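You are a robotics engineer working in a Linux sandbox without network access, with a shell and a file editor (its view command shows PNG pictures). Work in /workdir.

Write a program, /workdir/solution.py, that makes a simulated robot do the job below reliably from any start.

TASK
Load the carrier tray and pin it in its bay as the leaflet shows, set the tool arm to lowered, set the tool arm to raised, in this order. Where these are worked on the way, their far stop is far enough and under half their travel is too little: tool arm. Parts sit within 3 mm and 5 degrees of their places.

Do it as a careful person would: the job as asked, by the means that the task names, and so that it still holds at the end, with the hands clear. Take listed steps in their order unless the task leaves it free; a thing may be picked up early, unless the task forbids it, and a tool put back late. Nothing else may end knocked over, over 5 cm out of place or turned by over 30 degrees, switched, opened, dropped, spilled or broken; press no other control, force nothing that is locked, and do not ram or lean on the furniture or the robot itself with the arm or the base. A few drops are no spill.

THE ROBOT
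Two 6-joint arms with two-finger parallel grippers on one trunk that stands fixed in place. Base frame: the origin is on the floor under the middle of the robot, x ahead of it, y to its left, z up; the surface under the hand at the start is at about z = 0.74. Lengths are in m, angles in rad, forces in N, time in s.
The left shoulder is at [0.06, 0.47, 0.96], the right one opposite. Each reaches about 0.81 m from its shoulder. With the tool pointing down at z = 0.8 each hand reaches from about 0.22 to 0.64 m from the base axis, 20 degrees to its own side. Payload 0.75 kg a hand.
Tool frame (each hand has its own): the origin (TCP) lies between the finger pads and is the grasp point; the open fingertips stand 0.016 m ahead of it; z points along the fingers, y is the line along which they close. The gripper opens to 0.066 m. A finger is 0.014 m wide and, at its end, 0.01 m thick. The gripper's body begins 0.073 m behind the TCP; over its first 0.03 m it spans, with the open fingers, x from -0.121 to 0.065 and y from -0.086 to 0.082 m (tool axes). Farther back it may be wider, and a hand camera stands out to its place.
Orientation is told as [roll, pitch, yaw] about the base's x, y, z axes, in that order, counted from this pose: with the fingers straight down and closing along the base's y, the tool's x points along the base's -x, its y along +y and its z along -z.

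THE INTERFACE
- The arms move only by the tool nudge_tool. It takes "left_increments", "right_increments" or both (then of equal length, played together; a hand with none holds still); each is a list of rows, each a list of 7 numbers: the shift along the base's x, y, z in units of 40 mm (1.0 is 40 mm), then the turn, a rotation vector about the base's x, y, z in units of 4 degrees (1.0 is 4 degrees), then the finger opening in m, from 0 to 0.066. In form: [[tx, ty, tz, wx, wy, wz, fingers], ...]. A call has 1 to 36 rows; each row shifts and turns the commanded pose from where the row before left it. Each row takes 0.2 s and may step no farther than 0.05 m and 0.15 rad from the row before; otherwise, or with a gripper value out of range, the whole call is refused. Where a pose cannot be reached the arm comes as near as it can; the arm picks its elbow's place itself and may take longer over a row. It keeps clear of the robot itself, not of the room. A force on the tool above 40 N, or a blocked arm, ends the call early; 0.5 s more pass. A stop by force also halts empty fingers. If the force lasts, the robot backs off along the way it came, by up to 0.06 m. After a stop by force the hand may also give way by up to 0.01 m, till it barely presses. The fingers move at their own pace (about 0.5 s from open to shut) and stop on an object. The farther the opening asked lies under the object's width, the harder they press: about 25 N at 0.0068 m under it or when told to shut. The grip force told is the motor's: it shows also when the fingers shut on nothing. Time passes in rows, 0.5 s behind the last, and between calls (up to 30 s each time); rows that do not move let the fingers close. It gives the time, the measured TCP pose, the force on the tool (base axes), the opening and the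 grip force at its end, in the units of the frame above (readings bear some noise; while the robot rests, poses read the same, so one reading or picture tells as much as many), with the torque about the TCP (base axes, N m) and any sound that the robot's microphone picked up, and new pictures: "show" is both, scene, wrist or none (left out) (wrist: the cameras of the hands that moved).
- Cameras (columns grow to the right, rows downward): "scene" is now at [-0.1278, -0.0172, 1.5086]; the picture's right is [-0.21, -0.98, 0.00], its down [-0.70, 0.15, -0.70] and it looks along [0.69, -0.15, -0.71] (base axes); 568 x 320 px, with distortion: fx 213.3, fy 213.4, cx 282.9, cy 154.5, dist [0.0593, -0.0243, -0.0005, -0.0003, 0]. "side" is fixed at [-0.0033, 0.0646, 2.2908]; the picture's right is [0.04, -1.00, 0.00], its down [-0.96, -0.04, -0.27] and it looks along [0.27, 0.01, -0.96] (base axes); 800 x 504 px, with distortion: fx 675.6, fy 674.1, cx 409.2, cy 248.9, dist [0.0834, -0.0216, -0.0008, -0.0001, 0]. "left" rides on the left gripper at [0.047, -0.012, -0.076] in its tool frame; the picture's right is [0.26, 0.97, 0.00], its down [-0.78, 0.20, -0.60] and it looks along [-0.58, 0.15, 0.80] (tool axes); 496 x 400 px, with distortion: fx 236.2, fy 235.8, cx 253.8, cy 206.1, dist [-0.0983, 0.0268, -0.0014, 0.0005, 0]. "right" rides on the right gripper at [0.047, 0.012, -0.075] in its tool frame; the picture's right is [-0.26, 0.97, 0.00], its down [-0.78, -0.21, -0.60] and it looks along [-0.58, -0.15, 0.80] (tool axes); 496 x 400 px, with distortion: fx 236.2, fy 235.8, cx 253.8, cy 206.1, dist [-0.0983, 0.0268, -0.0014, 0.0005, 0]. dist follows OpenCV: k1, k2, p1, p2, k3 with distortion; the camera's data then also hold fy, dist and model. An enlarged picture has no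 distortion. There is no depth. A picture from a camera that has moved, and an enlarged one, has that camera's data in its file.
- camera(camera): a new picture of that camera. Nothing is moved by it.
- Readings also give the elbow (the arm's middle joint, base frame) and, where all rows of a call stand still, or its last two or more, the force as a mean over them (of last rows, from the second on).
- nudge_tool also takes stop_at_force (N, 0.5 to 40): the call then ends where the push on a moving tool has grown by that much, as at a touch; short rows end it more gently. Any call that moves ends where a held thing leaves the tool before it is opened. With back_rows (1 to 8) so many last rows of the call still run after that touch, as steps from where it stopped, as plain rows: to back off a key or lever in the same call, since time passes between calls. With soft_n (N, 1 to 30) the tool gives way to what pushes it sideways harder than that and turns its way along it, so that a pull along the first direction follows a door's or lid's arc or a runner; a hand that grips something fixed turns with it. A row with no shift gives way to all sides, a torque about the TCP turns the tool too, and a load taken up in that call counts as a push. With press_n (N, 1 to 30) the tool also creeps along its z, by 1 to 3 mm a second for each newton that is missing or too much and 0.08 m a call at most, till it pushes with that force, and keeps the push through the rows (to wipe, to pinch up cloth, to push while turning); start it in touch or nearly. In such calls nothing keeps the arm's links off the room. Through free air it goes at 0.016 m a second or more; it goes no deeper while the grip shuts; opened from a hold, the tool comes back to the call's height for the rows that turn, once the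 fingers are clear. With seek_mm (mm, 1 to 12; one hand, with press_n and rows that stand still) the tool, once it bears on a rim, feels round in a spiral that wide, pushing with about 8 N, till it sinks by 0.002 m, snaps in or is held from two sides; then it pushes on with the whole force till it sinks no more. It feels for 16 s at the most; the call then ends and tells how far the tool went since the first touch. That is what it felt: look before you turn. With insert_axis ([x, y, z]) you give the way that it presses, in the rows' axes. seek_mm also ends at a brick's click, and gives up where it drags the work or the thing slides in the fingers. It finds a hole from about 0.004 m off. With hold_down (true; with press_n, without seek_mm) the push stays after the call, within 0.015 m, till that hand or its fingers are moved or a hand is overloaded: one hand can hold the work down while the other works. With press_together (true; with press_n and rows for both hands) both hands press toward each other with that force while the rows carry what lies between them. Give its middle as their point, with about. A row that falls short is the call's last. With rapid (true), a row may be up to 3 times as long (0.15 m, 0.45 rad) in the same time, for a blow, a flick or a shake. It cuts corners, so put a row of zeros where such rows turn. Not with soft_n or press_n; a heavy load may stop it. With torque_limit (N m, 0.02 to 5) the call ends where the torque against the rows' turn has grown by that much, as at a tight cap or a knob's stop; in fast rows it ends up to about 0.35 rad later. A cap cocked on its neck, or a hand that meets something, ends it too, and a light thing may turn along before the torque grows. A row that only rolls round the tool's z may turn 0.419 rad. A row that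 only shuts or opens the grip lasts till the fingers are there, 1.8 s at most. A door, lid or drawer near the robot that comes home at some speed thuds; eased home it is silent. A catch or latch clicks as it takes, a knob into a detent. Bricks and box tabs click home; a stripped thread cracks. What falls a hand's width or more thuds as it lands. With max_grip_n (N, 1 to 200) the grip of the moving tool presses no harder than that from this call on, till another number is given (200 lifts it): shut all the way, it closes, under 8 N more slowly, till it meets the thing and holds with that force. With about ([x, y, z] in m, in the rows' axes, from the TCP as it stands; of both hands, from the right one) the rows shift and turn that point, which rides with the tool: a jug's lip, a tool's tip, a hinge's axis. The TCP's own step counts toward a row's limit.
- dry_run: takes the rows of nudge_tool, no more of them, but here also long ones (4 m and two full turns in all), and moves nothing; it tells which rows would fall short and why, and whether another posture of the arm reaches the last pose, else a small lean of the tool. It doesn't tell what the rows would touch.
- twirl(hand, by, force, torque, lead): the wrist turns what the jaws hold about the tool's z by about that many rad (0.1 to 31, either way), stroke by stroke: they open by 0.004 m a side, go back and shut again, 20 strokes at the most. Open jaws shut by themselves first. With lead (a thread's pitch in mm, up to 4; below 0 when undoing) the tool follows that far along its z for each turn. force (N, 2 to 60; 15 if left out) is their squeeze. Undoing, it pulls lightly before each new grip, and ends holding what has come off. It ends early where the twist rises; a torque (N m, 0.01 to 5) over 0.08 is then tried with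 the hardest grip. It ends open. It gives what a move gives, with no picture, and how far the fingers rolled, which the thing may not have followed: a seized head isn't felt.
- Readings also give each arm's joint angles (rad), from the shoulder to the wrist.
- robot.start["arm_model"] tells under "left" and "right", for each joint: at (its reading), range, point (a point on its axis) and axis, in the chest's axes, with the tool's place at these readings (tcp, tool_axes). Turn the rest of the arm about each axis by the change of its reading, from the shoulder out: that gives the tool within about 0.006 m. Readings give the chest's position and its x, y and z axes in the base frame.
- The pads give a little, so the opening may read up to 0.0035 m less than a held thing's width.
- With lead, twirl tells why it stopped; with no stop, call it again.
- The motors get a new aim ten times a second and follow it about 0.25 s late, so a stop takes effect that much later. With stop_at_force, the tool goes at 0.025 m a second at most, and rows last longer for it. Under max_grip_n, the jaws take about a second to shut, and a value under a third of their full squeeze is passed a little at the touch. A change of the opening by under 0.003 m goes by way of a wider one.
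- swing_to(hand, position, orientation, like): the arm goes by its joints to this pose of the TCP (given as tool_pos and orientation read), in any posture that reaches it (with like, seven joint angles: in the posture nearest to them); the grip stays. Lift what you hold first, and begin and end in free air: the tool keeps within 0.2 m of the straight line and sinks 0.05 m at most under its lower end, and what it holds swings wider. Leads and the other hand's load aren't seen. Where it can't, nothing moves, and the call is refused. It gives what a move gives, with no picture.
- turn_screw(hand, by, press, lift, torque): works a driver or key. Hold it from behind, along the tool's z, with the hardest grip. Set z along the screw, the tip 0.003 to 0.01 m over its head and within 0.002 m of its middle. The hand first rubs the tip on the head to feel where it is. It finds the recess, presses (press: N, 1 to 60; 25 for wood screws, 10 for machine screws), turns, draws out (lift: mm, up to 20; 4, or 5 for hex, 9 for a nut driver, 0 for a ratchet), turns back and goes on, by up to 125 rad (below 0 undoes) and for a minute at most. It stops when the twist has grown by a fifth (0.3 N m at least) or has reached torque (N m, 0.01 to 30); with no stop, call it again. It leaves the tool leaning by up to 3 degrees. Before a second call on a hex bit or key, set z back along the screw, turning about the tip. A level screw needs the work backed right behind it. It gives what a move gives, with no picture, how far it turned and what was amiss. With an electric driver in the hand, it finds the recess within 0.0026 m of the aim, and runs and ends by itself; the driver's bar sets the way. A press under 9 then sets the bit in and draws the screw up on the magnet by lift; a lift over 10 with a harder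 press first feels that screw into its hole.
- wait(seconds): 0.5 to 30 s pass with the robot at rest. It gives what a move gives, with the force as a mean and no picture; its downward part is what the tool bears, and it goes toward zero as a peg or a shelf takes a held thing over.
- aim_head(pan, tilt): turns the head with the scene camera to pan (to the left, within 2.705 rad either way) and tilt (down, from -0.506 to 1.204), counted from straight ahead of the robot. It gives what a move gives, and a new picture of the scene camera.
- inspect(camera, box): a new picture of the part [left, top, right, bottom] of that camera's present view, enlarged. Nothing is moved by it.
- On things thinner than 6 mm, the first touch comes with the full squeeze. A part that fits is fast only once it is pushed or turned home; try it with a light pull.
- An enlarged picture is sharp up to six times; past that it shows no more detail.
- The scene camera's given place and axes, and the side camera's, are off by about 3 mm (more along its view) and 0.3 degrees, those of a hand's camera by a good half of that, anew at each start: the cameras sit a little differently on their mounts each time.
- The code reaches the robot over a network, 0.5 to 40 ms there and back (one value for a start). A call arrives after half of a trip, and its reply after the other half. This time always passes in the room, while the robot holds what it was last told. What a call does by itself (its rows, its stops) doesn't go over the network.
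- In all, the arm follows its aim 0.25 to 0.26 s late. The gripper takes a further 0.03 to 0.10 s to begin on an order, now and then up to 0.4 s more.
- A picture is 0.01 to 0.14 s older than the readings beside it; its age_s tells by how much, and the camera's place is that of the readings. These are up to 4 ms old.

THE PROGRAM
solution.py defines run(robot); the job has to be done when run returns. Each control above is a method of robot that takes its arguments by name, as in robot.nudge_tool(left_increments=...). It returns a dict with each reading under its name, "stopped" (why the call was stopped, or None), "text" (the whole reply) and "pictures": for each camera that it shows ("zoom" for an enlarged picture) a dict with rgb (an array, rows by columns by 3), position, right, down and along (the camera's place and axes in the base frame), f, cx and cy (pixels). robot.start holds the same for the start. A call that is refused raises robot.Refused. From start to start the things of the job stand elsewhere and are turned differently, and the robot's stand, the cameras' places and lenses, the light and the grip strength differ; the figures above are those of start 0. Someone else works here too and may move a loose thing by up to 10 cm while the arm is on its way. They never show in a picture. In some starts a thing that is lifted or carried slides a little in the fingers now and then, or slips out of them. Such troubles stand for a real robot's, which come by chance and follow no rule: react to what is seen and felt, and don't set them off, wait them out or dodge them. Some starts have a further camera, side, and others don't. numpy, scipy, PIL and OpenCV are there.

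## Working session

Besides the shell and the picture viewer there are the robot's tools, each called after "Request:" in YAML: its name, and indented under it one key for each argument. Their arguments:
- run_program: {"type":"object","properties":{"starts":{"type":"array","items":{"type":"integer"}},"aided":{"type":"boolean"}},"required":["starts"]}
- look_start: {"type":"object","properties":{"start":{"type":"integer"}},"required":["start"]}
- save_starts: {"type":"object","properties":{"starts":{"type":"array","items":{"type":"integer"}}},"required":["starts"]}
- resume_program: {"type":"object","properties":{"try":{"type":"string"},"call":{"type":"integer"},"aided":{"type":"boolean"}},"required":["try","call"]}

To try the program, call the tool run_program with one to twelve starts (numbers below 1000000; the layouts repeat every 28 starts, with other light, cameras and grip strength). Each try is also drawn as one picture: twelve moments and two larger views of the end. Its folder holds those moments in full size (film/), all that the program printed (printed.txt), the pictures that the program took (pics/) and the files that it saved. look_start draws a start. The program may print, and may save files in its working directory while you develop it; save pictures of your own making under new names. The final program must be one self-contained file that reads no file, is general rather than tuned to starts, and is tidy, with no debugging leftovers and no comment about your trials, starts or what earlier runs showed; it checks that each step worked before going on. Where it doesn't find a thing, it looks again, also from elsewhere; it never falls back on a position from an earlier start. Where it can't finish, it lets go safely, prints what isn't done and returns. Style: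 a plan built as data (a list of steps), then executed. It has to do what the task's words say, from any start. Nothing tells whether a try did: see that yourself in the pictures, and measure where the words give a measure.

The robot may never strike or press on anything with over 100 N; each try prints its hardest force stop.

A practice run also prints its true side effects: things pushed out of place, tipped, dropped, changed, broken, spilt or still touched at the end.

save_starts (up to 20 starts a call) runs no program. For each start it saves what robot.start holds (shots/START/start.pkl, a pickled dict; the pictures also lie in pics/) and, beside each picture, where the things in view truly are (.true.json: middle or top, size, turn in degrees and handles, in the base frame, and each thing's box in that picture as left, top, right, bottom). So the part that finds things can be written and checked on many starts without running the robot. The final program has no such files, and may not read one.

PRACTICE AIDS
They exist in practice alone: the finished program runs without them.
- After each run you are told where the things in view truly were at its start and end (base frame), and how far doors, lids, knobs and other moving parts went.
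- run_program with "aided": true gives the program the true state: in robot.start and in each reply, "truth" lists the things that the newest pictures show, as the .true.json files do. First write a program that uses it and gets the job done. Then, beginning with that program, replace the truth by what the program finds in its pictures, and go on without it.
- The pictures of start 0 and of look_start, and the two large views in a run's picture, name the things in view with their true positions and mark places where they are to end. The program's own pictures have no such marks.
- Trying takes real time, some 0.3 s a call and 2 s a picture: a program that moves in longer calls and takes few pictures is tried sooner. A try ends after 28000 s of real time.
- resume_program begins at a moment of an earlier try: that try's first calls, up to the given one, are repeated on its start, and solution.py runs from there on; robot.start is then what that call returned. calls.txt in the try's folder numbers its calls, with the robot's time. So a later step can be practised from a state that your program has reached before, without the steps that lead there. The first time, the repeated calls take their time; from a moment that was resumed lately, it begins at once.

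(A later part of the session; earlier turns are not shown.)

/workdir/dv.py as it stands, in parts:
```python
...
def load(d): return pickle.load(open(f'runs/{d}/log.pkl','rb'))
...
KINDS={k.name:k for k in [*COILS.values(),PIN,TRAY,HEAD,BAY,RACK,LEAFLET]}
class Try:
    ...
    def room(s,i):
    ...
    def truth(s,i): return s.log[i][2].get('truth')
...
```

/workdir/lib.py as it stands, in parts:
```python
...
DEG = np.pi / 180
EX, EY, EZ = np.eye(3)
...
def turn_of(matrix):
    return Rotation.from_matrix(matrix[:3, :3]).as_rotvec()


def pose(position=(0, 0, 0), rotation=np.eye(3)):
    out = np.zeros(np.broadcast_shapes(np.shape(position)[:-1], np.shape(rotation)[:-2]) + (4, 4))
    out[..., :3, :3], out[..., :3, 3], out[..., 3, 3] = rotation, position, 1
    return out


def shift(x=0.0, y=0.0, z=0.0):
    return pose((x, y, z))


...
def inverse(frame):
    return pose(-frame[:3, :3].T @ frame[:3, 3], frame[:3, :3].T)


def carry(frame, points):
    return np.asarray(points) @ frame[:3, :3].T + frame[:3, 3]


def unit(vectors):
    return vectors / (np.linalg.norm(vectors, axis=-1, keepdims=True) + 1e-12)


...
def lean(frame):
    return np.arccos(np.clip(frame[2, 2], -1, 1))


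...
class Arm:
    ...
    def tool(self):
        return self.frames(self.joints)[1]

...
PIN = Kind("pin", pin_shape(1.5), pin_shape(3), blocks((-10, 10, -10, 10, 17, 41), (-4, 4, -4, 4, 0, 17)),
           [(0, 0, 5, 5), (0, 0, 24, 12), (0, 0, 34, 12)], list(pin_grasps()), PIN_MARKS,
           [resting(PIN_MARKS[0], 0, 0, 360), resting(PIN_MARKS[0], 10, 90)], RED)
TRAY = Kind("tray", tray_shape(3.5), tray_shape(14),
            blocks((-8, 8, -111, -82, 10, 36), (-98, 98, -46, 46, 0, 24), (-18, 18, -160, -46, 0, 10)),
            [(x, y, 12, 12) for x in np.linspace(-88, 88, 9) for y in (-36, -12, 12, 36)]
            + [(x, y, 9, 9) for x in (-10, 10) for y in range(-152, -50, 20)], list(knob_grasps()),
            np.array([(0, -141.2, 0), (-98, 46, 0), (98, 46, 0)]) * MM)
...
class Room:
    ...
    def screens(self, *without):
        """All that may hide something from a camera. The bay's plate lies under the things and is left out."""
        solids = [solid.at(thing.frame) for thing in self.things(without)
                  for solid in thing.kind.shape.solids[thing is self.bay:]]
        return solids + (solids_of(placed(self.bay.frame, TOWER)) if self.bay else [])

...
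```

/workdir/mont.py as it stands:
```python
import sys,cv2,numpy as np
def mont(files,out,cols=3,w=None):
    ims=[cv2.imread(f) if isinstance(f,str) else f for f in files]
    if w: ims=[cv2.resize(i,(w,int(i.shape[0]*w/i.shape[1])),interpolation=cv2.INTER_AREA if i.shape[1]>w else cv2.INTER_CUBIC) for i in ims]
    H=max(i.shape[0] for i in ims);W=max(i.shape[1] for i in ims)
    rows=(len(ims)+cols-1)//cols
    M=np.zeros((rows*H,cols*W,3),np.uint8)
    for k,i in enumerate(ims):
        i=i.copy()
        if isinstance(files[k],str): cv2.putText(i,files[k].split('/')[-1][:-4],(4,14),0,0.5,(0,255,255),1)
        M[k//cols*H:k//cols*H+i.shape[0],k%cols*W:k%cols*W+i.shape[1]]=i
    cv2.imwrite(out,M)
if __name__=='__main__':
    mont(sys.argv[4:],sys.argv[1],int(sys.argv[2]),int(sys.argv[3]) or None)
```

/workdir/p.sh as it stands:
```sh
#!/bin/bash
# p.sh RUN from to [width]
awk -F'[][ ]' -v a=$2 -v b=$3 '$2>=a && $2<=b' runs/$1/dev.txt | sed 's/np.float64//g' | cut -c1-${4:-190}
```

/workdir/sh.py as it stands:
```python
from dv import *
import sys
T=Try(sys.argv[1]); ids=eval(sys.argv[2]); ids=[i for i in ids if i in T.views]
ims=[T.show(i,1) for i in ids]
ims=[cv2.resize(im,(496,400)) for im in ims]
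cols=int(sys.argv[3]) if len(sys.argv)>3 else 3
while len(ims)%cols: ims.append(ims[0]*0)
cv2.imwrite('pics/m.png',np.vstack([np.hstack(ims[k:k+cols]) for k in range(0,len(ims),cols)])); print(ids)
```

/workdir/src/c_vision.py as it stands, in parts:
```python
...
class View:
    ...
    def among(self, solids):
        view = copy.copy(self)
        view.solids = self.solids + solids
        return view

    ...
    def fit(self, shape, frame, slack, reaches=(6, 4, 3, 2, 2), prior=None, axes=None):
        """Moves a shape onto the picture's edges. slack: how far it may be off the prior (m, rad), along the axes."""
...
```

View /workdir/pics/m.png

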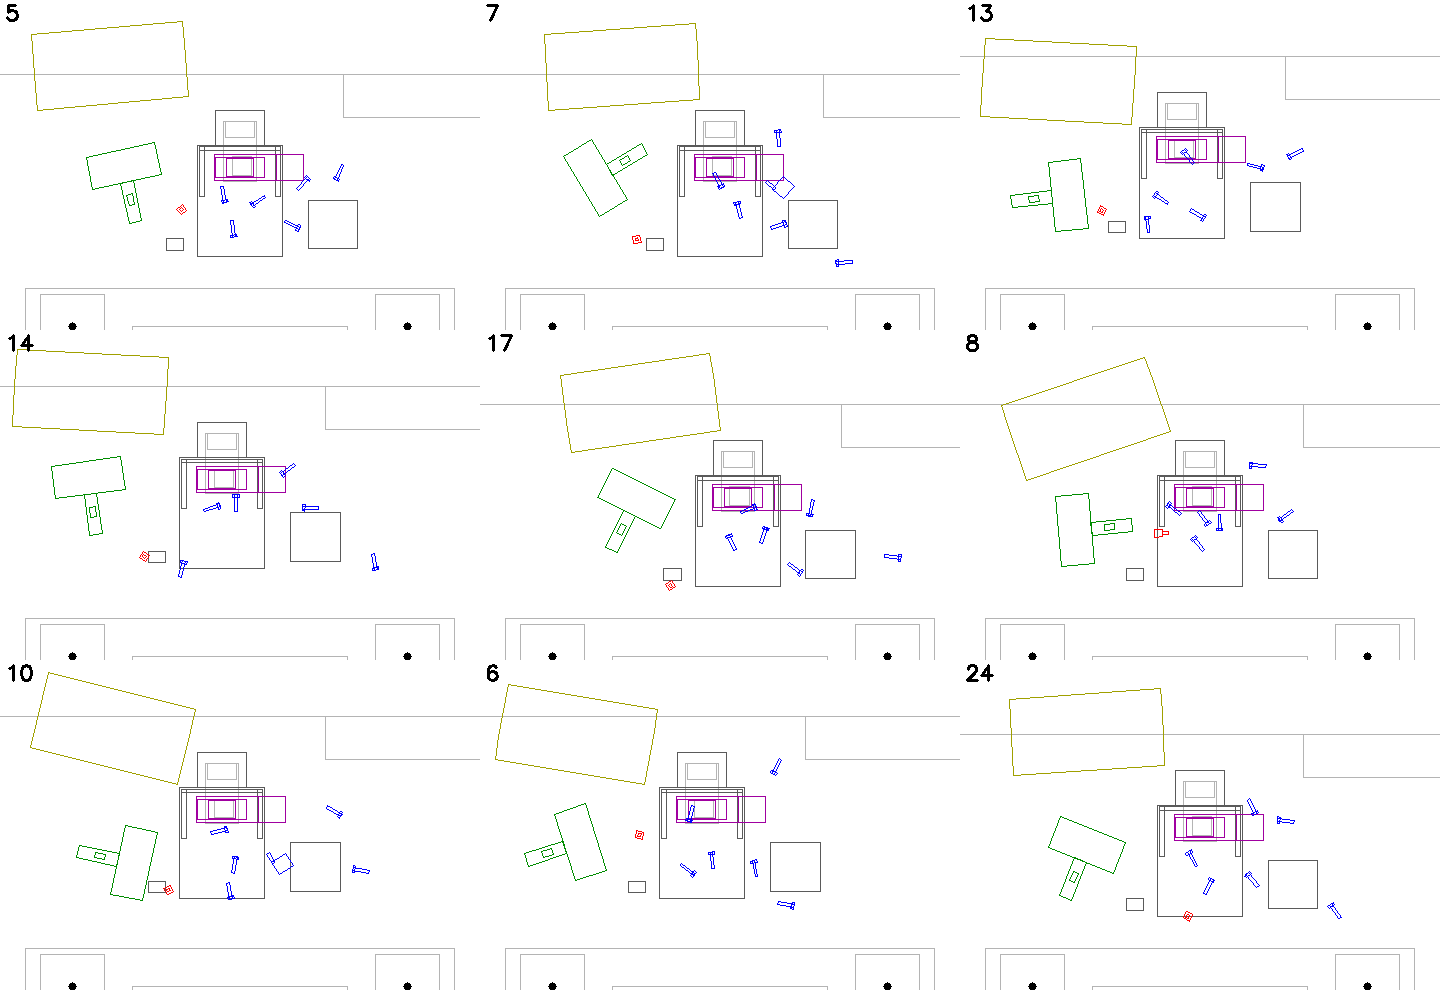

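```bash
cd /workdir; ./p.sh 015_start4 400 446 420 | grep -v "approach\|go miss\|vs grasp"; ./p.sh 015_start4 186 202 150 | grep -v parts; timeout 100 python3 -c "
from dv import *
T=Try('015_start4')
for i in (404,420,440):
    print(i,[(t['name'][-4:],(np.array(t['centre'])*1e3).round(1).tolist(),round(t.get('yaw',0),1),round(t.get('tilt',0),1)) for t in T.truth(i) or [] if t['name'] in('sample coil','carrier tray','index pin')])
print(T.truth(404)[0])
"
```

```text
[400 1121s]     tray 0.66 0.56 moved [-0.5 0.4 1.2|0.2 0.2 0.4]
[400 1121s] STEP check the load 8
[404 1129s]   tray [421.1 47.7 740.0|-0.0 -0.0 -90.2] in bay [0.2 -133.8 0.0|0.0 0.0 -0.2]
[412 1179s]   parts [('bla', 0.83, 'c', [444, 39, 784], 1), ('red', 0.7, 'c', [399, 41, 782], 2), ('blu', 0.77, '', [444, -20, 792], 2), ('red', 0.76, '', [445, 103, 792], 1), ('blu', 0.72, '', [401, 101, 792], 1), ('pin', 0.65, '', [263, -152, 764], 1), ('bla', (0.58), '', [407, -21, 796], 3)]
[412 1179s] STEP find all parts 9
[415 1191s]   parts [('bla', 0.83, 'c', [444, 39, 784], 1), ('red', 0.7, 'c', [399, 41, 782], 2), ('blu', 0.77, '', [444, -20, 792], 2), ('pin', 0.65, '', [263, -152, 764], 1), ('bla', (0.58), '', [407, -21, 796], 3), ('blu', 0.68, 'c', [400, 103, 796], 0), ('red', 0.64, 'c', [444, 104, 796], 1)]
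[419 1203s]   parts [('bla', 0.83, 'c', [444, 39, 784], 1), ('red', 0.7, 'c', [399, 41, 782], 2), ('blu', 0.77, '', [444, -20, 792], 2), ('bla', (0.58), '', [407, -21, 796], 3), ('blu', 0.68, 'c', [400, 103, 796], 0), ('red', 0.64, 'c', [444, 104, 796], 1), ('pin', 0.71, 'c', [269, -155, 765], 0)]
[421 1215s]   parts [('bla', 0.83, 'c', [444, 39, 784], 1), ('blu', 0.68, 'c', [400, 103, 796], 0), ('red', 0.64, 'c', [444, 104, 796], 1), ('pin', 0.71, 'c', [269, -155, 765], 0), ('bla', 0.73, 'c', [400, -19, 794], 1), ('red', 0.68, 'c', [400, 42, 793], 1), ('blu', 0.68, 'c', [444, -20, 796], 2)]
[421 1215s] STEP load coil 2 6
[421 1215s]   hop black coil right final 0.2 from [399.9 -10.7 763.9|0.6 1.4 -89.8] to [398.8 -13.1 752.0|-0.0 -0.0 -90.2] lean 0 w 0.0065 gc 0.17
[423 1221s]   parts [('bla', 0.83, 'c', [444, 39, 784], 1), ('blu', 0.68, 'c', [400, 103, 796], 0), ('red', 0.64, 'c', [444, 104, 796], 1), ('pin', 0.71, 'c', [269, -155, 765], 0), ('red', 0.68, 'c', [400, 42, 793], 1), ('blu', 0.68, 'c', [444, -20, 796], 2), ('bla', 0.67, 'c', [399, -20, 789], 2)]
[425 1227s]     measure black coil 0.55 0.87 moved [0.9 1.2 2.7|0.6 -1.4 -0.0]
[427 1230s]   grip (0.0, 0.0) gap 5.5
[430 1235s]     hold 0.72 0.69 moved [-0.8 -0.9 -0.1|-1.8 0.1 0.2]
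[430 1235s]     tray 0.69 0.52 moved [-1.8 0.7 11.7|-0.0 0.5 0.1]
[430 1235s]       load in tray [63.7 -22.9 43.6|-2.0 -0.5 0.1]
[432 1241s]     hold 0.73 0.69 moved [-0.2 0.4 1.4|-0.3 0.7 -0.2]
[432 1241s]     tray 0.6 0.16 moved [-0.5 -0.7 -1.3|0.0 -0.4 0.5]
[432 1241s]       load in tray [60.3 -22.2 33.0|-0.4 1.0 -0.4]
[434 1245s]     hold 0.74 0.69 moved [-0.0 -0.0 0.1|-0.1 -0.1 0.0]
[434 1246s]     tray 0.64 0.17 moved [0.2 0.2 -0.1|0.2 -0.2 0.1]
[434 1246s]       load in tray [60.6 -22.4 28.6|-0.3 0.1 -0.2]
[439 1251s]   grip (0.022, 0.022) gap 21.3
[441 1253s]     tray 0.69 0.23 moved [-0.2 0.6 1.5|0.2 0.1 -0.4]
[441 1256s]     measure black coil 0.63 0.81 moved [0.8 0.4 -2.2|0.9 0.1 0.1]
[441 1256s] STEP load coil 3 7
[441 1256s]   hop blue coil right final 0.7 from [445.6 -11.8 767.0|0.5 -3.1 -89.9] to [444.1 -10.7 764.0|0.3 -0.3 -89.8] lean 15 w 0.0065 gc 0.67
[443 1262s]   parts [('bla', 0.83, 'c', [445, 42, 796], 1), ('blu', 0.68, 'c', [401, 105, 807], 0), ('red', 0.64, 'c', [444, 107, 808], 1), ('pin', 0.71, 'c', [269, -155, 765], 0), ('red', 0.68, 'c', [400, 45, 804], 1), ('bla', 0.67, 'c', [400, -18, 793], 1), ('blu', 0.67, 'c', [444, -20, 806], 2)]
[445 1268s]     measure blue coil 0.56 1.01 moved [0.2 -0.3 0.8|-1.7 0.1 -0.1]
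[186 576s]     tray 0.69 0.36 moved [-0.5 0.5 0.3|0.3 0.2 -0.1]
[186 578s]     measure black coil 0.75 0.8 moved [-0.0 0.5 0.5|-0.6 -0.3 1.0]
[186 578s] STEP load coil 4 8
[186 581s]   hop black coil right relay 6.2 from [430.7 -10.2 749.7|0.2 0.0 -27.9] to [384.9 87.9 750.0|0.0 0.0 -30.0] lean 30 w 0.0065 gc 0.83
[190 591s]     go miss [ 1.6  0.2 -0.5] [0.2 0.1 0.2] F [-7.3 -7.8  2.4]
[191 592s]     measure black coil 0.84 1.0 moved [0.3 -0.4 1.7|-0.7 0.0 0.1]
[192 593s]     go miss [-0.8  1.1  1.1] [-0.1 -0.   0. ] F [-7.7 -7.8  2.7]
[193 594s]     approach miss [ 0.  -0.4 -0.2] joints [-0.1 -0.7  2.4 -1.2 -2.8 -2.8]
[194 595s]   grip (0.0, 0.0) gap 5.5
[195 596s]     go miss [-0.2 -0.3 -1.3] [-0.1  0.2  0. ] F [ 0.4 -0.2 -5.2]
[197 600s]     hold 0.89 0.84 moved [1.0 1.4 -0.4|1.8 0.1 0.7]
[197 600s]       vs grasp [-0.0 0.2 -0.7|1.7 0.4 0.5]
[198 601s]     go miss [-0.5 -0.6 -0.5] [-0.1  0.1 -0.1] F [2.7 3.  2.8]
[199 602s]     go miss [0.2 1.3 3.4] [ 0.4 -0.2  0. ] F [1.9 1.8 6. ]
[200 602s]   grip (0.022, 0.022) gap 21.3
[201 603s]     go miss [ 0.3  0.1 -1. ] [ 0.1  0.1 -0.1] F [ 7.7 11.  -4.2]
[202 610s] TROUBLE the black coil isn't where it was
[202 610s] STEP survey the bench 36
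404 [('tray', [368.0, 50.0, 768.0], -90.0, 0), ('coil', [403.0, 51.0, 795.0], -90.0, 0), ('coil', [404.0, -10.0, 795.0], -90.0, 0), ('coil', [447.0, -10.0, 795.0], -90.0, 0), ('coil', [403.0, 111.0, 795.0], -90.0, 0), ('coil', [447.0, 112.0, 795.0], -90.0, 0), ('coil', [447.0, 51.0, 795.0], -90.0, 0), (' pin', [273.0, -152.0, 760.0], -144.0, 180)]
420 [('tray', [368.0, 50.0, 768.0], -90.0, 0), ('coil', [403.0, 51.0, 795.0], -90.0, 0), ('coil', [404.0, -10.0, 795.0], -90.0, 0), ('coil', [447.0, -10.0, 795.0], -90.0, 0), ('coil', [403.0, 111.0, 795.0], -90.0, 0), ('coil', [447.0, 112.0, 795.0], -90.0, 0), ('coil', [447.0, 51.0, 795.0], -90.0, 0), (' pin', [273.0, -152.0, 760.0], -144.0, 180)]
440 [('tray', [369.0, 52.0, 768.0], -90.0, 0), ('coil', [403.0, 53.0, 795.0], -90.0, 0), ('coil', [404.0, -8.0, 795.0], -89.0, 0), ('coil', [447.0, -8.0, 795.0], -90.0, 0), ('coil', [403.0, 113.0, 795.0], -90.0, 0), ('coil', [447.0, 113.0, 795.0], -90.0, 0), ('coil', [447.0, 52.0, 795.0], -90.0, 0), (' pin', [273.0, -152.0, 760.0], -144.0, 180)]
{'name': 'carrier tray', 'centre': [0.368, 0.05, 0.768], 'size': [0.196, 0.206, 0.036], 'yaw': -90.0, 'tilt': 0, 'foot_top_z': [0.75, 0.786]}
```

```bash
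cd /workdir; timeout 100 python3 -c "
from dv import *
L=pickle.load(open('layouts.pkl','rb'))
print([(n,[round(t['tilt']) for t in L[n]['things'] if t['name']=='index pin']) for n in range(28)])
T=Try('015_start4')
for i in list(range(186,203))+list(range(351,370)):
    tr=[t for t in T.truth(i) or [] if (t['name']=='index pin' if i>300 else t['name']=='sample coil' and abs(t['centre'][0]-.4)<.045 and abs(t['centre'][1]-.05)<.07)]
    if tr: print(i,[(t['centre'],t['yaw'],t['tilt'],t['foot_top_z']) for t in tr])
"; ./p.sh 015_start4 351 369 150 | grep -v parts; rm -f pics/m.png; python3 sh.py 015_start4 "[196,201,355,357,363,368]" 3
```

```text
[(0, [0]), (1, [0]), (2, [0]), (3, [0]), (4, [0]), (5, [0]), (6, [0]), (7, [0]), (8, [90]), (9, [90]), (10, [0]), (11, [0]), (12, [0]), (13, [0]), (14, [0]), (15, [0]), (16, [0]), (17, [0]), (18, [0]), (19, [0]), (20, [0]), (21, [0]), (22, [0]), (23, [0]), (24, [0]), (25, [0]), (26, [0]), (27, [0])]
186 [([0.434, -0.008, 0.783], -28.0, 0, [0.75, 0.817])]
187 [([0.434, -0.008, 0.783], -28.0, 0, [0.75, 0.817])]
188 [([0.434, -0.008, 0.783], -28.0, 0, [0.75, 0.817])]
189 [([0.434, -0.008, 0.783], -28.0, 0, [0.75, 0.817])]
190 [([0.434, -0.008, 0.783], -28.0, 0, [0.75, 0.817])]
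191 [([0.434, -0.008, 0.783], -28.0, 0, [0.75, 0.817])]
192 [([0.434, -0.008, 0.783], -28.0, 0, [0.75, 0.817])]
193 [([0.435, -0.007, 0.784], -28.0, 0, [0.75, 0.817])]
194 [([0.434, -0.008, 0.802], -28.0, 0, [0.769, 0.836])]
195 [([0.388, 0.089, 0.801], -29.0, 1, [0.767, 0.835])]
196 [([0.388, 0.089, 0.801], -29.0, 1, [0.767, 0.835])]
197 [([0.387, 0.089, 0.786], -30.0, 2, [0.752, 0.82])]
198 [([0.387, 0.09, 0.784], -30.0, 2, [0.75, 0.818])]
199 [([0.368, 0.061, 0.757], -31.0, 84, [0.746, 0.769])]
200 [([0.368, 0.061, 0.757], -31.0, 84, [0.746, 0.769])]
201 [([0.368, 0.061, 0.757], -31.0, 84, [0.746, 0.769])]
202 [([0.368, 0.061, 0.757], -31.0, 84, [0.746, 0.769])]
351 [([0.418, -0.082, 0.76], -125.0, 0, [0.74, 0.781])]
352 [([0.418, -0.082, 0.76], -125.0, 0, [0.74, 0.781])]
353 [([0.418, -0.082, 0.76], -125.0, 0, [0.74, 0.781])]
354 [([0.418, -0.082, 0.76], -125.0, 0, [0.74, 0.781])]
355 [([0.418, -0.082, 0.76], -125.0, 0, [0.74, 0.781])]
356 [([0.418, -0.082, 0.76], -125.0, 0, [0.74, 0.781])]
357 [([0.418, -0.082, 0.76], -125.0, 0, [0.74, 0.781])]
358 [([0.418, -0.082, 0.761], -125.0, 1, [0.74, 0.781])]
359 [([0.417, -0.081, 0.78], -125.0, 1, [0.759, 0.801])]
360 [([0.313, -0.144, 0.78], -34.0, 1, [0.759, 0.8])]
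361 [([0.313, -0.144, 0.78], -34.0, 1, [0.759, 0.8])]
362 [([0.314, -0.149, 0.763], -38.0, 29, [0.738, 0.788])]
363 [([0.314, -0.15, 0.762], -38.0, 28, [0.737, 0.786])]
364 [([0.312, -0.151, 0.763], -38.0, 28, [0.738, 0.787])]
365 [([0.313, -0.15, 0.759], -38.0, 28, [0.734, 0.784])]
366 [([0.273, -0.152, 0.76], -144.0, 180, [0.74, 0.781])]
367 [([0.273, -0.152, 0.76], -144.0, 180, [0.74, 0.781])]
368 [([0.273, -0.152, 0.76], -144.0, 180, [0.74, 0.781])]
369 [([0.273, -0.152, 0.76], -144.0, 180, [0.74, 0.781])]
[351 976s]     tray 0.76 0.23 moved [-0.4 -0.2 0.3|0.1 -0.1 0.1]
[351 979s]     measure black coil 0.62 0.84 moved [0.2 0.5 1.6|-0.8 -0.7 0.1]
[351 979s] STEP clear the tray's way 8
[351 984s]   hop pin right relay 3.8 from [417.3 -85.1 738.1|-0.3 -0.3 -0.1] to [304.9 -152.1 740.0|0.0 0.0 90.0] lean 30 w 0.02 gc 0.2
[355 995s]     go miss [-2.8 -1.2 -1.5] [-0.3  0.2  0.3] F [-7.8 -6.3  3.7]
[356 999s]     measure pin 0.58 1.0 moved [-0.8 -7.3 5.4|-1.6 0.4 -0.4]
[357 1001s]     go miss [-1.3 -1.9 -0.8] [-0.3  0.3  0.3] F [-6.9 -6.6  3.7]
[358 1002s]     approach miss [-0.4 -0.6 -0.6] joints [ 0.2  0.9 -1.1 -6.8  3.1  2.7]
[359 1003s]   grip (0.0, 0.0) gap 18.5
[360 1004s]     go miss [-0.3 -0.1 -0.4] [0.  0.3 0. ] F [ 1.4  1.5 -4.9]
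[362 1010s]     hold 0.76 0.45 moved [0.4 12.3 5.2|29.9 0.5 -0.2]
[362 1010s]       vs grasp [0.7 11.9 5.7|30.0 0.4 -0.4]
[363 1012s]     go miss [1.8 1.6 1.1] [ 0.3 -0.3 -0. ] F [2.6 2.6 3.8]
[364 1013s]     approach miss [ 1.5  0.3 -0.3] joints [-2.   1.7 -2.  -1.5 -3.1  2.1]
[365 1014s]     approach miss [ 0.3 -0.4  0.6] joints [-2.6 -2.6  2.1  4.3 -1.  -4.9]
[366 1015s]     go miss [0.3 0.6 3.3] [ 0.2 -0.1  0. ] F [ 1.  -0.2 15.5]
[367 1016s]   grip (0.036, 0.036) gap 35.5
[368 1016s]     go miss [-0.7 -2.4 -0.1] [-0.3 -0.  -0.2] F [-0.4 -2.4 -5.9]
[369 1021s] TROUBLE the pin isn't where it was
[369 1021s] STEP survey the bench 35
[196, 201, 355, 368]
```

View /workdir/pics/m.png

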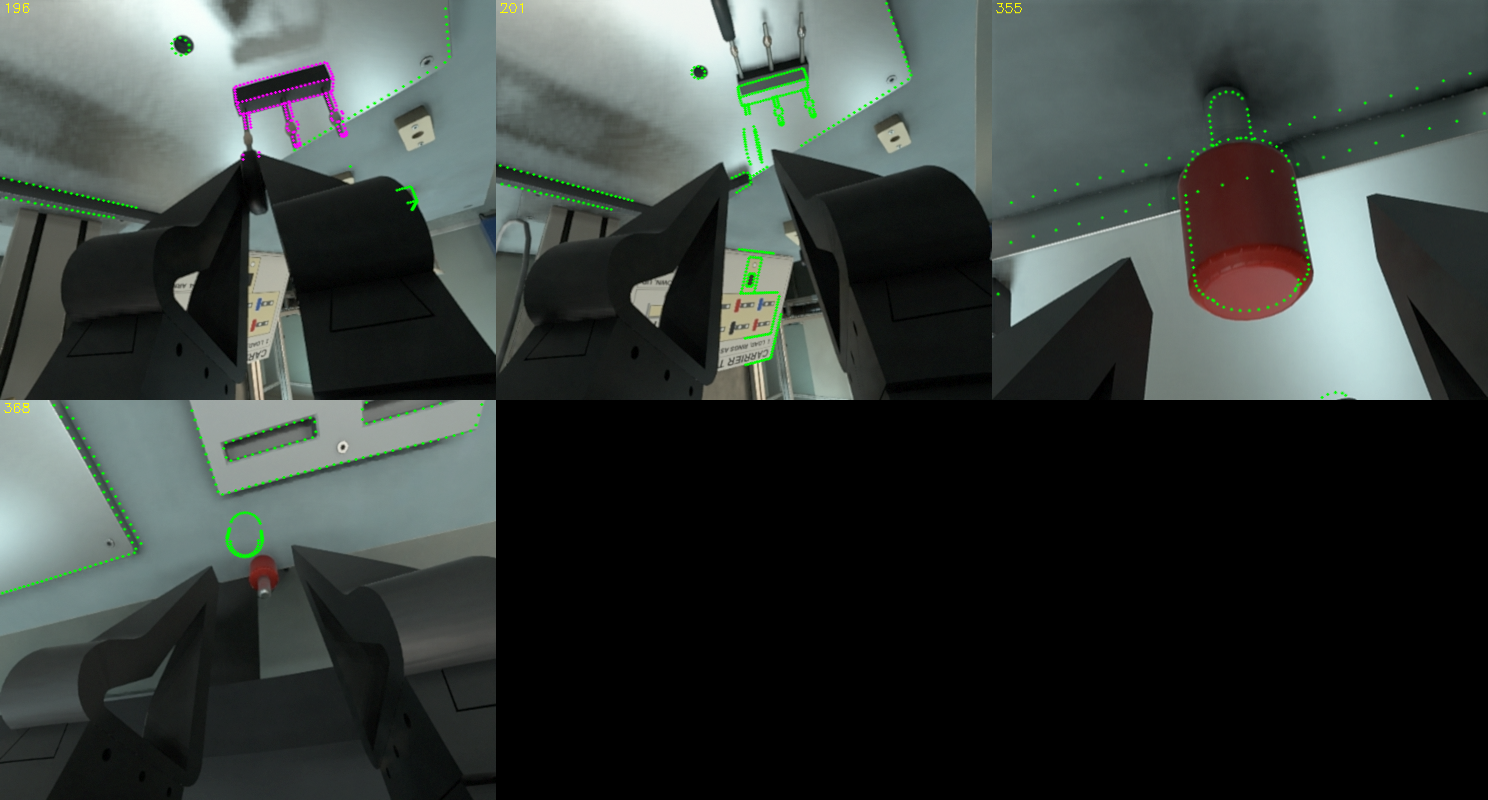

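```bash
cd /workdir; ls runs | tail -12; cat > t33.py <<'E'
from dv import *
import glob
# per grasp: truth tilt and offset of the load versus grasp-time hold
for d in ['014_start0','014_start1','015_start0','015_start1','015_start4','015_start9']:
    T=Try(d); hold=None; line=''
    for i in sorted(T.views):
        w=T.views[i]; a=[a for a in w['arms'] if a['load']]
        if not a:
            if line: print(d,line)
            hold=None; line=''; continue
        a=a[0]
        if w['eye']=='scene': continue
        if hold is None: hold=a['hold']; line=f"{i} {a['load']}:"
        F=a['tool']@hold; k=KINDS[a['load']]; c=carry(F,(0,0,.0335) if 'coil' in k.name else (0,0,.0205) if k is PIN else (0,-.057,.018))
        tr=min(T.truth(i) or [dict(centre=[9,9,9],tilt=0)],key=lambda t:np.linalg.norm(t['centre']-c)); e=(tr['centre']-c)*1e3
        line+=f" [{lean(F)/DEG:.0f}/{tr.get('tilt',-1):.0f} z{e[2]:.0f} g{a['gap']*1e3:.1f}]"
E
timeout 500 python3 t33.py | cut -c1-250
```

```text
012_start0
012_start2
013_start0
013_start1
014_start0
014_start1
014_start15
014_start4
015_start0
015_start1
015_start4
015_start9
014_start0 69 blue coil: [0/1 z-6 g5.6] [1/2 z-6 g5.6] [1/2 z-6 g5.6] [1/2 z-7 g5.6] [1/2 z-6 g5.6]
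014_start0 103 blue coil: [0/1 z-8 g5.5] [3/2 z-9 g5.5]
014_start0 161 blue coil: [0/1 z-9 g5.7] [3/2 z-9 g5.7] [2/1 z-10 g5.7]
014_start0 191 blue coil: [0/1 z-9 g5.7] [3/1 z-9 g5.7] [3/2 z-8 g5.7] [4/3 z-9 g5.7] [4/3 z-9 g5.7] [9/7 z-9 g5.7] [5/4 z-9 g5.7] [18/17 z-9 g5.7] [14/13 z-9 g5.7]
014_start0 239 blue coil: [1/1 z-5 g5.5] [2/2 z-6 g5.5] [4/4 z-6 g5.5] [9/9 z-7 g5.5] [5/6 z-5 g5.5]
014_start1 74 red coil: [0/1 z-5 g5.5] [1/1 z-6 g5.5] [1/1 z-5 g5.5] [2/2 z-5 g5.5] [1/2 z-6 g5.5]
014_start1 109 red coil: [0/0 z-6 g5.2] [1/2 z-6 g5.2] [11/11 z-6 g5.2] [3/3 z-6 g5.2] [1/1 z-6 g5.2]
014_start1 143 red coil: [0/1 z-4 g5.4] [1/0 z-4 g5.4] [9/9 z-5 g5.4] [7/6 z-4 g5.4] [3/2 z-4 g5.4] [7/6 z-4 g5.4] [7/6 z-5 g5.4] [2/1 z-4 g5.4] [2/1 z-4 g5.4]
014_start1 178 blue coil: [0/1 z-3 g5.3]
014_start1 198 blue coil: [1/1 z-4 g5.4] [0/1 z-4 g5.4] [1/3 z-4 g5.4]
014_start1 228 blue coil: [0/1 z-9 g5.5] [27/21 z-16 g5.5] [5/0 z-17 g5.5]
014_start1 275 blue coil: [0/1 z-9 g5.4] [1/2 z-15 g5.4] [2/3 z-15 g5.4] [3/5 z-15 g5.4] [9/10 z-14 g5.4]
014_start1 309 blue coil: [0/1 z-9 g5.4] [2/1 z-8 g5.4] [3/2 z-8 g5.4] [4/3 z-8 g5.4]
015_start0 71 blue coil: [0/1 z0 g5.8] [1/0 z-1 g5.8] [1/1 z-0 g5.8]
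015_start0 107 blue coil: [0/1 z-1 g5.3] [3/2 z-2 g5.3] [1/1 z-2 g5.3] [2/1 z-2 g5.3] [2/1 z-2 g5.3]
015_start0 150 blue coil: [0/1 z-1 g5.3] [2/1 z-2 g5.3] [2/1 z-2 g5.3]
015_start0 177 black coil: [1/1 z-0 g5.8] [1/1 z-1 g5.8] [6/6 z-1 g5.8] [1/0 z-1 g5.8] [1/1 z-1 g5.8]
015_start0 215 red coil: [1/1 z-0 g5.7] [0/1 z0 g5.7] [0/1 z-0 g5.7]
015_start0 240 blue coil: [1/2 z1 g5.5]
015_start0 254 blue coil: [1/1 z-0 g5.6] [5/5 z-0 g5.6] [1/1 z-1 g5.6]
015_start0 327 red coil: [0/0 z-1 g5.5]
015_start0 348 red coil: [0/1 z0 g5.2] [0/0 z-0 g5.2] [1/0 z0 g5.2]
015_start1 72 red coil: [0/0 z-3 g5.3] [2/1 z-3 g5.3] [1/1 z-3 g5.3]
015_start1 92 blue coil: [0/0 z-3 g5.3]
015_start1 109 blue coil: [1/1 z-1 g5.6] [0/0 z-1 g5.6] [0/1 z-2 g5.6]
015_start1 133 black coil: [0/1 z-2 g5.3]
015_start1 150 black coil: [0/0 z0 g5.6] [1/1 z1 g5.6] [0/0 z-3 g5.6]
015_start1 173 blue coil: [0/1 z-3 g5.2]
015_start1 191 blue coil: [0/1 z-9 g5.2] [1/0 z-9 g5.2] [1/0 z-10 g5.2]
015_start1 225 blue coil: [0/1 z-1 g5.5] [1/0 z-1 g5.5] [1/0 z-1 g5.5]
015_start1 250 black coil: [1/2 z-5 g15.9]
015_start1 267 black coil: [0/0 z-0 g5.6] [0/0 z-0 g5.6] [0/0 z1 g5.6]
015_start1 289 red coil: [0/1 z-3 g5.3]
015_start1 306 red coil: [1/1 z0 g5.3] [1/0 z0 g5.3] [1/1 z0 g5.3]
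015_start1 329 pin: [1/14 z-1 g18.1]
015_start1 357 tray: [1/1 z-1 g29.4] [1/1 z-1 g29.4]
015_start1 386 tray: [0/0 z-4 g17.5] [2/1 z-3 g17.8] [3/1 z-3 g17.9] [3/1 z-3 g17.9]
015_start1 416 tray: [0/0 z-4 g17.5] [1/1 z-4 g17.5] [1/1 z-4 g17.5] [1/1 z-3 g17.5]
015_start1 476 blue coil: [0/6 z-2 g5.4]
015_start1 493 blue coil: [1/1 z-1 g5.9]
015_start1 508 blue coil: [1/1 z-1 g5.3]
015_start1 523 blue coil: [0/1 z-2 g5.1]
015_start4 68 blue coil: [0/1 z1 g5.7] [0/1 z1 g5.7] [1/0 z1 g5.7]
015_start4 87 blue coil: [1/1 z2 g5.4] [6/7 z2 g5.4] [1/1 z1 g5.4] [10/10 z1 g5.4] [14/14 z2 g5.4] [1/1 z1 g5.4]
015_start4 152 blue coil: [0/1 z1 g5.2] [1/0 z1 g5.2] [1/0 z1 g5.2]
015_start4 172 black coil: [0/0 z-0 g5.7] [0/0 z1 g5.7] [0/0 z0 g5.7]
015_start4 196 black coil: [0/1 z-2 g5.5]
015_start4 228 red coil: [1/1 z-3 g5.3]
015_start4 247 red coil: [0/1 z1 g5.3] [1/0 z2 g5.3] [0/0 z2 g5.3]
015_start4 267 red coil: [1/1 z-2 g15.9]
015_start4 286 red coil: [1/1 z1 g5.7] [1/0 z1 g5.7] [1/1 z1 g5.7] [1/1 z1 g5.7] [1/1 z1 g5.7]
015_start4 319 black coil: [1/1 z-0 g5.4]
015_start4 336 black coil: [0/1 z1 g5.3] [1/1 z0 g5.3] [0/1 z1 g5.3]
015_start4 361 pin: [1/1 z-2 g18.5]
015_start4 390 tray: [1/0 z-1 g29.7] [1/1 z-1 g29.7]
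015_start4 429 black coil: [0/2 z-0 g5.5] [2/0 z-1 g5.5] [2/1 z-0 g5.5]
015_start4 451 blue coil: [1/1 z-14 g5.7] [3/3 z-15 g5.7] [2/0 z-15 g5.7] [2/3 z-14 g5.6] [4/4 z-13 g5.6]
015_start4 499 blue coil: [0/1 z-2 g5.5] [1/0 z-2 g5.5] [1/0 z-3 g5.5] [1/1 z-1 g5.5] [0/0 z-2 g5.5]
015_start4 531 red coil: [0/2 z-0 g5.5] [1/1 z-0 g5.5] [1/1 z-0 g5.5]
015_start4 556 red coil: [0/3 z-5 g5.3] [3/0 z-6 g5.3] [3/1 z-6 g5.3]
015_start4 594 blue coil: [0/1 z-3 g5.3] [2/2 z-2 g5.3] [7/8 z-3 g5.3]
015_start4 740 black coil: [1/1 z-2 g5.2] [0/1 z-3 g5.2] [0/1 z-2 g5.2]
015_start9 73 blue coil: [0/1 z-2 g5.4] [2/1 z-2 g5.4] [1/0 z-2 g5.4]
015_start9 93 red coil: [0/1 z-2 g5.7]
015_start9 111 red coil: [0/0 z-2 g5.7] [1/1 z-2 g5.7] [0/1 z-2 g5.7]
015_start9 131 blue coil: [0/1 z-1 g5.5]
015_start9 150 blue coil: [0/1 z1 g5.2] [1/1 z1 g5.2] [1/1 z1 g5.2]
015_start9 173 black coil: [1/0 z-4 g5.5]
015_start9 189 black coil: [0/1 z-2 g5.4] [1/1 z-1 g5.4] [0/0 z-2 g5.4]
015_start9 210 red coil: [1/1 z-4 g5.1] [0/1 z-7 g5.1] [0/1 z-6 g5.1] [0/1 z-6 g5.1] [0/3 z-9 g5.1] [0/3 z-8 g5.1] [0/3 z-9 g5.1] [1/3 z-9 g5.1] [0/3 z-9 g5.1] [0/4 z-12 g5.1]
015_start9 355 red coil: [0/0 z-2 g5.3]
015_start9 373 red coil: [0/0 z1 g5.5] [0/1 z1 g5.5] [0/0 z1 g5.5]
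015_start9 415 black coil: [1/7 z-2 g16.1]
015_start9 432 black coil: [0/0 z1 g5.3] [1/1 z1 g5.3] [0/0 z1 g5.3]
```

```bash
cd /workdir; cat > t34.py <<'E'
from dv import *
import sys
IN_HAND=(0.001,0.0007,0.002,0.012,0.015,0.012)
def mh(view,R,arm):
    view=view.among(R.screens(arm.load)); shape=arm.load.kind.shape; frame=arm.tool@arm.hold
    y=arm.tool[:3,1]; x=unit(np.cross(y,EZ)); axes=np.c_[x,y,np.cross(x,y)]
    fits=[view.fit(shape,shift(z=-s)@frame,IN_HAND,(4,3,2,2),axes=axes) for s in (0,.003,.006)]
    fits2=[view.fit(shape,pose(d*x)@frame,IN_HAND,(3,2,2),axes=axes,prior=frame) for d in (-.001,.001)]
    allf=fits+fits2
    best=max(zip(allf,(0,.05,.08,.02,.02)),key=lambda p:p[0].score-p[1])[0]
    return best,[round(f.score,2) for f in allf]
for d in sys.argv[1:]:
    T=Try(d); hold=None; line=''
    for i in sorted(T.views):
        w=T.views[i]; k=[k for k,a in enumerate(w['arms']) if a['load']]
        if not k:
            if line: print(line)
            hold=None; line=''; continue
        if w['eye']=='scene': continue
        R=T.room(i); arm=R.arms[k[0]]
        if arm.load.kind is TRAY: arm.load=R.tray
        if hold is None: hold=first=arm.hold; line=f"{i} {arm.load.kind.name[:3]} {180-lean(arm.tool)/DEG:.0f}:"
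        arm.hold=hold; m,sc=mh(T.view(i),R,arm)
        if m.score>.5 and m.seen>.25: hold=inverse(arm.tool)@m.frame
        D=inverse(first)@hold
        line+=f" {m.score:.2f}/{m.seen:.1f}[{D[0,3]*1e3:.1f} {D[1,3]*1e3:.1f} {D[2,3]*1e3:.1f}|{turn_of(D)[0]/DEG:.1f}]"
    print()
E
(OMP_NUM_THREADS=1 timeout 500 python3 t34.py 015_start0 015_start4 > o1.txt &  OMP_NUM_THREADS=1 timeout 500 python3 t34.py 015_start1 015_start9 > o2.txt; wait); cut -c1-170 o1.txt o2.txt
```

```text
71 blu 0: 0.80/0.7[0.6 -1.0 -0.6|-0.0] 0.78/0.7[0.5 -1.2 0.5|0.1] 0.77/0.7[0.6 -1.5 0.8|0.0]
107 blu 0: 0.84/0.7[-1.1 -1.1 -2.0|-0.7] 0.81/0.7[-0.7 -1.1 -1.3|-0.9] 0.78/0.7[-0.7 -0.7 -0.9|-0.9] 0.65/0.7[-1.0 -1.0 -1.3|-0.9] 0.77/0.7[-0.8 -1.0 -1.3|-0.9]
150 blu 0: 0.83/0.8[-1.5 -1.8 -1.2|-1.0] 0.67/0.8[-1.2 -1.7 -0.7|-1.1] 0.77/0.8[-1.2 -1.8 -0.6|-1.1]
177 bla 0: 0.81/0.7[1.0 0.3 -1.3|0.1] 0.64/0.7[0.7 -0.3 -0.2|0.1] 0.75/0.7[1.0 -0.0 -0.4|0.2] 0.76/0.7[0.8 -0.2 -0.1|0.2] 0.79/0.7[0.9 -0.3 -0.2|0.0]
215 red 16: 0.88/0.8[-0.4 -1.8 -0.8|-0.2] 0.82/0.8[-0.1 -1.7 -0.3|0.0] 0.79/0.8[-0.1 -1.7 -0.2|-0.0]
240 blu 30: 0.66/0.1[0.0 0.0 0.0|0.0]
254 blu 1: 0.61/0.8[-0.5 -0.6 -1.7|-0.5] 0.53/0.7[-0.5 -0.5 -1.7|0.3] 0.56/0.7[-0.5 -0.8 -2.1|0.1]
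327 red 0: 0.71/0.7[0.1 0.0 -0.6|0.2]
348 red 0: 0.81/0.8[-0.8 0.1 -0.2|0.2] 0.74/0.8[-0.6 0.2 0.5|0.2] 0.79/0.8[-0.6 0.2 0.4|0.1]

68 blu 0: 0.77/0.8[-0.4 0.1 -1.2|0.4] 0.69/0.8[-0.3 0.8 -0.3|1.1] 0.68/0.8[-0.1 0.8 -0.2|1.2]
87 blu 16: 0.48/0.4[0.0 0.0 0.0|0.0] 0.47/0.4[0.0 0.0 0.0|0.0] 0.45/0.5[0.0 0.0 0.0|0.0] 0.42/0.4[0.0 0.0 0.0|0.0] 0.48/0.4[0.0 0.0 0.0|0.0] 0.37/0.5[0.0 0.0 0.0|0.0]
152 blu 0: 0.75/0.7[-1.0 -0.5 -1.2|-0.1] 0.70/0.7[-0.8 0.1 -0.3|0.3] 0.70/0.7[-1.0 0.0 -0.3|0.3]
172 bla 30: 0.79/0.8[-0.3 -0.6 -0.2|-0.2] 0.71/0.8[-0.5 -0.4 -0.1|0.3] 0.69/0.8[-0.4 -0.3 -0.2|0.5]
196 bla 30: 0.89/0.8[1.1 1.0 -0.2|0.5]
228 red 16: 0.72/0.5[0.4 -0.1 -1.6|0.3]
247 red 0: 0.77/0.7[-1.2 -0.5 -0.7|-0.0] 0.72/0.7[-1.2 -0.0 0.6|0.1] 0.70/0.7[-1.1 0.2 0.8|0.2]
267 red 16: 0.67/0.7[-0.6 0.1 1.0|0.5]
286 red 1: 0.77/0.8[-0.0 0.1 -0.9|0.1] 0.68/0.8[-0.0 0.6 -0.4|0.7] 0.70/0.8[0.1 0.6 -0.3|0.7] 0.65/0.8[0.0 0.6 -0.2|0.7] 0.70/0.8[-0.0 0.6 -0.3|0.7]
319 bla 65: 0.83/0.9[-0.8 0.6 -0.1|-0.8]
336 bla 1: 0.76/0.8[-1.5 0.4 -1.4|0.1] 0.69/0.8[-1.5 0.7 -0.5|0.4] 0.68/0.8[-1.3 0.9 -0.5|0.5]
361 pin 29: 0.51/0.5[-0.1 0.3 1.7|-0.0]
390 tra 0: 0.65/0.3[0.2 -1.3 -0.5|0.1] 0.64/0.3[1.0 -1.6 -0.2|0.3]
429 bla 0: 0.71/0.7[-0.7 -0.6 0.2|-0.8] 0.71/0.7[-0.8 -0.5 1.2|-1.8] 0.73/0.7[-0.9 -0.5 1.3|-2.1]
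451 blu 16: 0.59/0.2[0.0 0.0 0.0|0.0] 0.86/0.3[0.6 -0.3 -5.5|-0.5] 0.65/0.2[0.6 -0.3 -5.5|-0.5] 0.40/0.2[0.6 -0.3 -5.5|-0.5] 0.36/0.2[0.6 -0.3 -5.5|-0.5]
499 blu 0: 0.78/0.7[0.0 0.1 -1.2|0.2] 0.70/0.7[-0.0 0.5 -0.3|0.6] 0.70/0.7[0.1 0.3 -0.2|0.6] 0.63/0.7[-0.3 0.4 -0.1|0.5] 0.64/0.7[-0.2 0.4 -0.1|0.5]
531 red 0: 0.77/0.8[-0.2 -1.3 -1.5|-1.1] 0.72/0.8[-0.3 -1.1 -1.0|-1.2] 0.73/0.8[-0.2 -1.2 -1.1|-1.2]
556 red 16: 0.66/0.4[0.9 1.1 -4.5|1.2] 0.74/0.4[0.7 1.3 -4.5|2.7] 0.65/0.4[0.7 1.6 -3.9|3.1]
594 blu 15: 0.65/0.2[0.0 0.0 0.0|0.0] 0.67/0.4[0.8 0.4 -5.5|-0.6] 0.70/0.2[0.8 0.4 -5.5|-0.6]
740 bla 1: 0.75/0.7[-0.5 -0.4 -1.3|0.1] 0.70/0.7[-0.8 -0.1 -0.5|0.4] 0.70/0.7[-0.8 -0.2 -0.6|0.3]

72 red 30: 0.80/0.8[0.1 0.9 -3.3|0.9] 0.77/0.8[-0.0 0.7 -3.1|0.6] 0.80/0.8[0.0 0.6 -3.0|0.4]
92 blu 0: 0.76/0.8[-0.4 -1.1 -3.2|-1.2]
109 blu 0: 0.75/0.8[0.7 -0.2 -2.6|-0.3] 0.71/0.8[0.8 0.2 -1.9|0.0] 0.72/0.8[1.0 0.3 -1.8|0.1]
133 bla 0: 0.78/0.8[-0.9 -1.0 -2.5|-1.1]
150 bla 0: 0.76/0.8[-1.2 -0.4 -0.4|-0.4] 0.72/0.8[-1.1 0.1 0.1|0.1] 0.73/0.8[-1.2 -0.5 -3.3|-0.3]
173 blu 0: 0.80/0.7[-1.3 -1.4 -2.9|-1.3]
191 blu 1: 0.76/0.8[-0.1 -1.0 -8.9|-0.9] 0.71/0.9[0.0 -0.7 -9.0|-0.9] 0.71/0.8[0.0 -1.0 -8.9|-0.9]
225 blu 0: 0.76/0.7[-0.2 -0.8 -0.8|-0.8] 0.74/0.7[-0.2 -0.4 -0.5|-0.5] 0.77/0.7[-0.2 -0.5 -0.3|-0.6]
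250 bla 30: 0.69/0.9[-0.1 2.3 -7.4|0.4]
267 bla 0: 0.76/0.8[-0.6 -0.4 -0.5|-0.2] 0.71/0.8[-0.5 -0.0 0.2|0.2] 0.71/0.8[-0.6 0.0 0.2|0.2]
289 red 64: 0.74/0.8[0.2 -0.5 0.1|0.1]
306 red 15: 0.76/0.8[-0.7 -1.8 0.2|-0.4] 0.69/0.8[-0.5 -1.5 0.5|-0.4] 0.76/0.8[-0.5 -1.4 0.5|-0.1]
329 pin 30: 0.10/0.7[0.0 0.0 0.0|0.0]
357 tra 10: 0.62/0.3[-1.0 -0.3 0.4|0.4] 0.65/0.3[-0.4 -0.1 0.4|0.5]
386 tra 0: 0.72/0.3[-0.2 0.6 -1.5|-0.8] 0.71/0.3[0.1 0.5 -2.3|-1.0] 0.73/0.2[0.1 0.5 -2.3|-1.0] 0.69/0.2[0.1 0.5 -2.3|-1.0]
416 tra 0: 0.68/0.3[-0.1 0.7 -1.7|-0.5] 0.71/0.2[-0.1 0.7 -1.7|-0.5] 0.67/0.2[-0.1 0.7 -1.7|-0.5] 0.66/0.2[-0.1 0.7 -1.7|-0.5]
476 blu 65: 0.58/0.8[0.4 -0.8 0.8|-0.5]
493 blu 1: 0.76/0.7[-1.6 -0.7 -1.0|-0.8]
508 blu 15: 0.66/0.8[-1.3 -0.9 0.4|-0.9]
523 blu 15: 0.66/0.8[-1.4 -1.3 0.1|-0.8]

73 blu 30: 0.86/0.9[-0.3 -2.4 -3.5|-1.0] 0.83/0.9[-0.3 -2.3 -3.6|-1.1] 0.83/0.9[-0.3 -2.2 -3.5|-1.0]
93 red 0: 0.83/0.7[-0.4 -0.3 -1.4|-0.4]
111 red 1: 0.80/0.7[-0.2 -0.5 -2.3|-0.5] 0.72/0.7[-0.3 -0.2 -2.2|-0.1] 0.70/0.7[-0.1 -0.2 -2.1|-0.1]
131 blu 0: 0.87/0.7[-0.2 -0.3 -1.0|-0.3]
150 blu 0: 0.76/0.7[-0.4 -0.4 -0.1|-0.0] 0.74/0.7[-0.3 -0.0 0.6|0.2] 0.72/0.7[-0.3 -0.0 0.9|0.2]
173 bla 15: 0.78/0.4[0.9 -1.0 -2.2|-0.1]
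189 bla 0: 0.76/0.8[-0.1 -0.3 -2.8|-0.1] 0.70/0.8[-0.0 -0.1 -2.6|0.2] 0.70/0.8[-0.0 -0.2 -2.6|0.2]
210 red 31: 0.00/0.0[0.0 0.0 0.0|0.0] 0.00/0.0[0.0 0.0 0.0|0.0] 0.00/0.0[0.0 0.0 0.0|0.0] 0.00/0.0[0.0 0.0 0.0|0.0] 0.00/0.0[0.0 0.0 0.0|0.0] 0.00/0.0[0.0 0.0 0.0|0.0] 0.
355 red 0: 0.80/0.7[-0.4 -0.5 -0.3|-0.1]
373 red 0: 0.75/0.7[-0.3 -0.4 -0.3|-0.2] 0.73/0.7[-0.1 0.1 0.5|-0.0] 0.72/0.7[-0.3 0.2 0.6|0.0]
415 bla 65: 0.43/0.7[0.0 0.0 0.0|0.0]
432 bla 0: 0.76/0.7[-0.4 0.3 -0.9|0.5] 0.76/0.7[-0.4 -0.1 0.1|0.3] 0.78/0.7[-0.4 -0.2 0.1|0.3]
```

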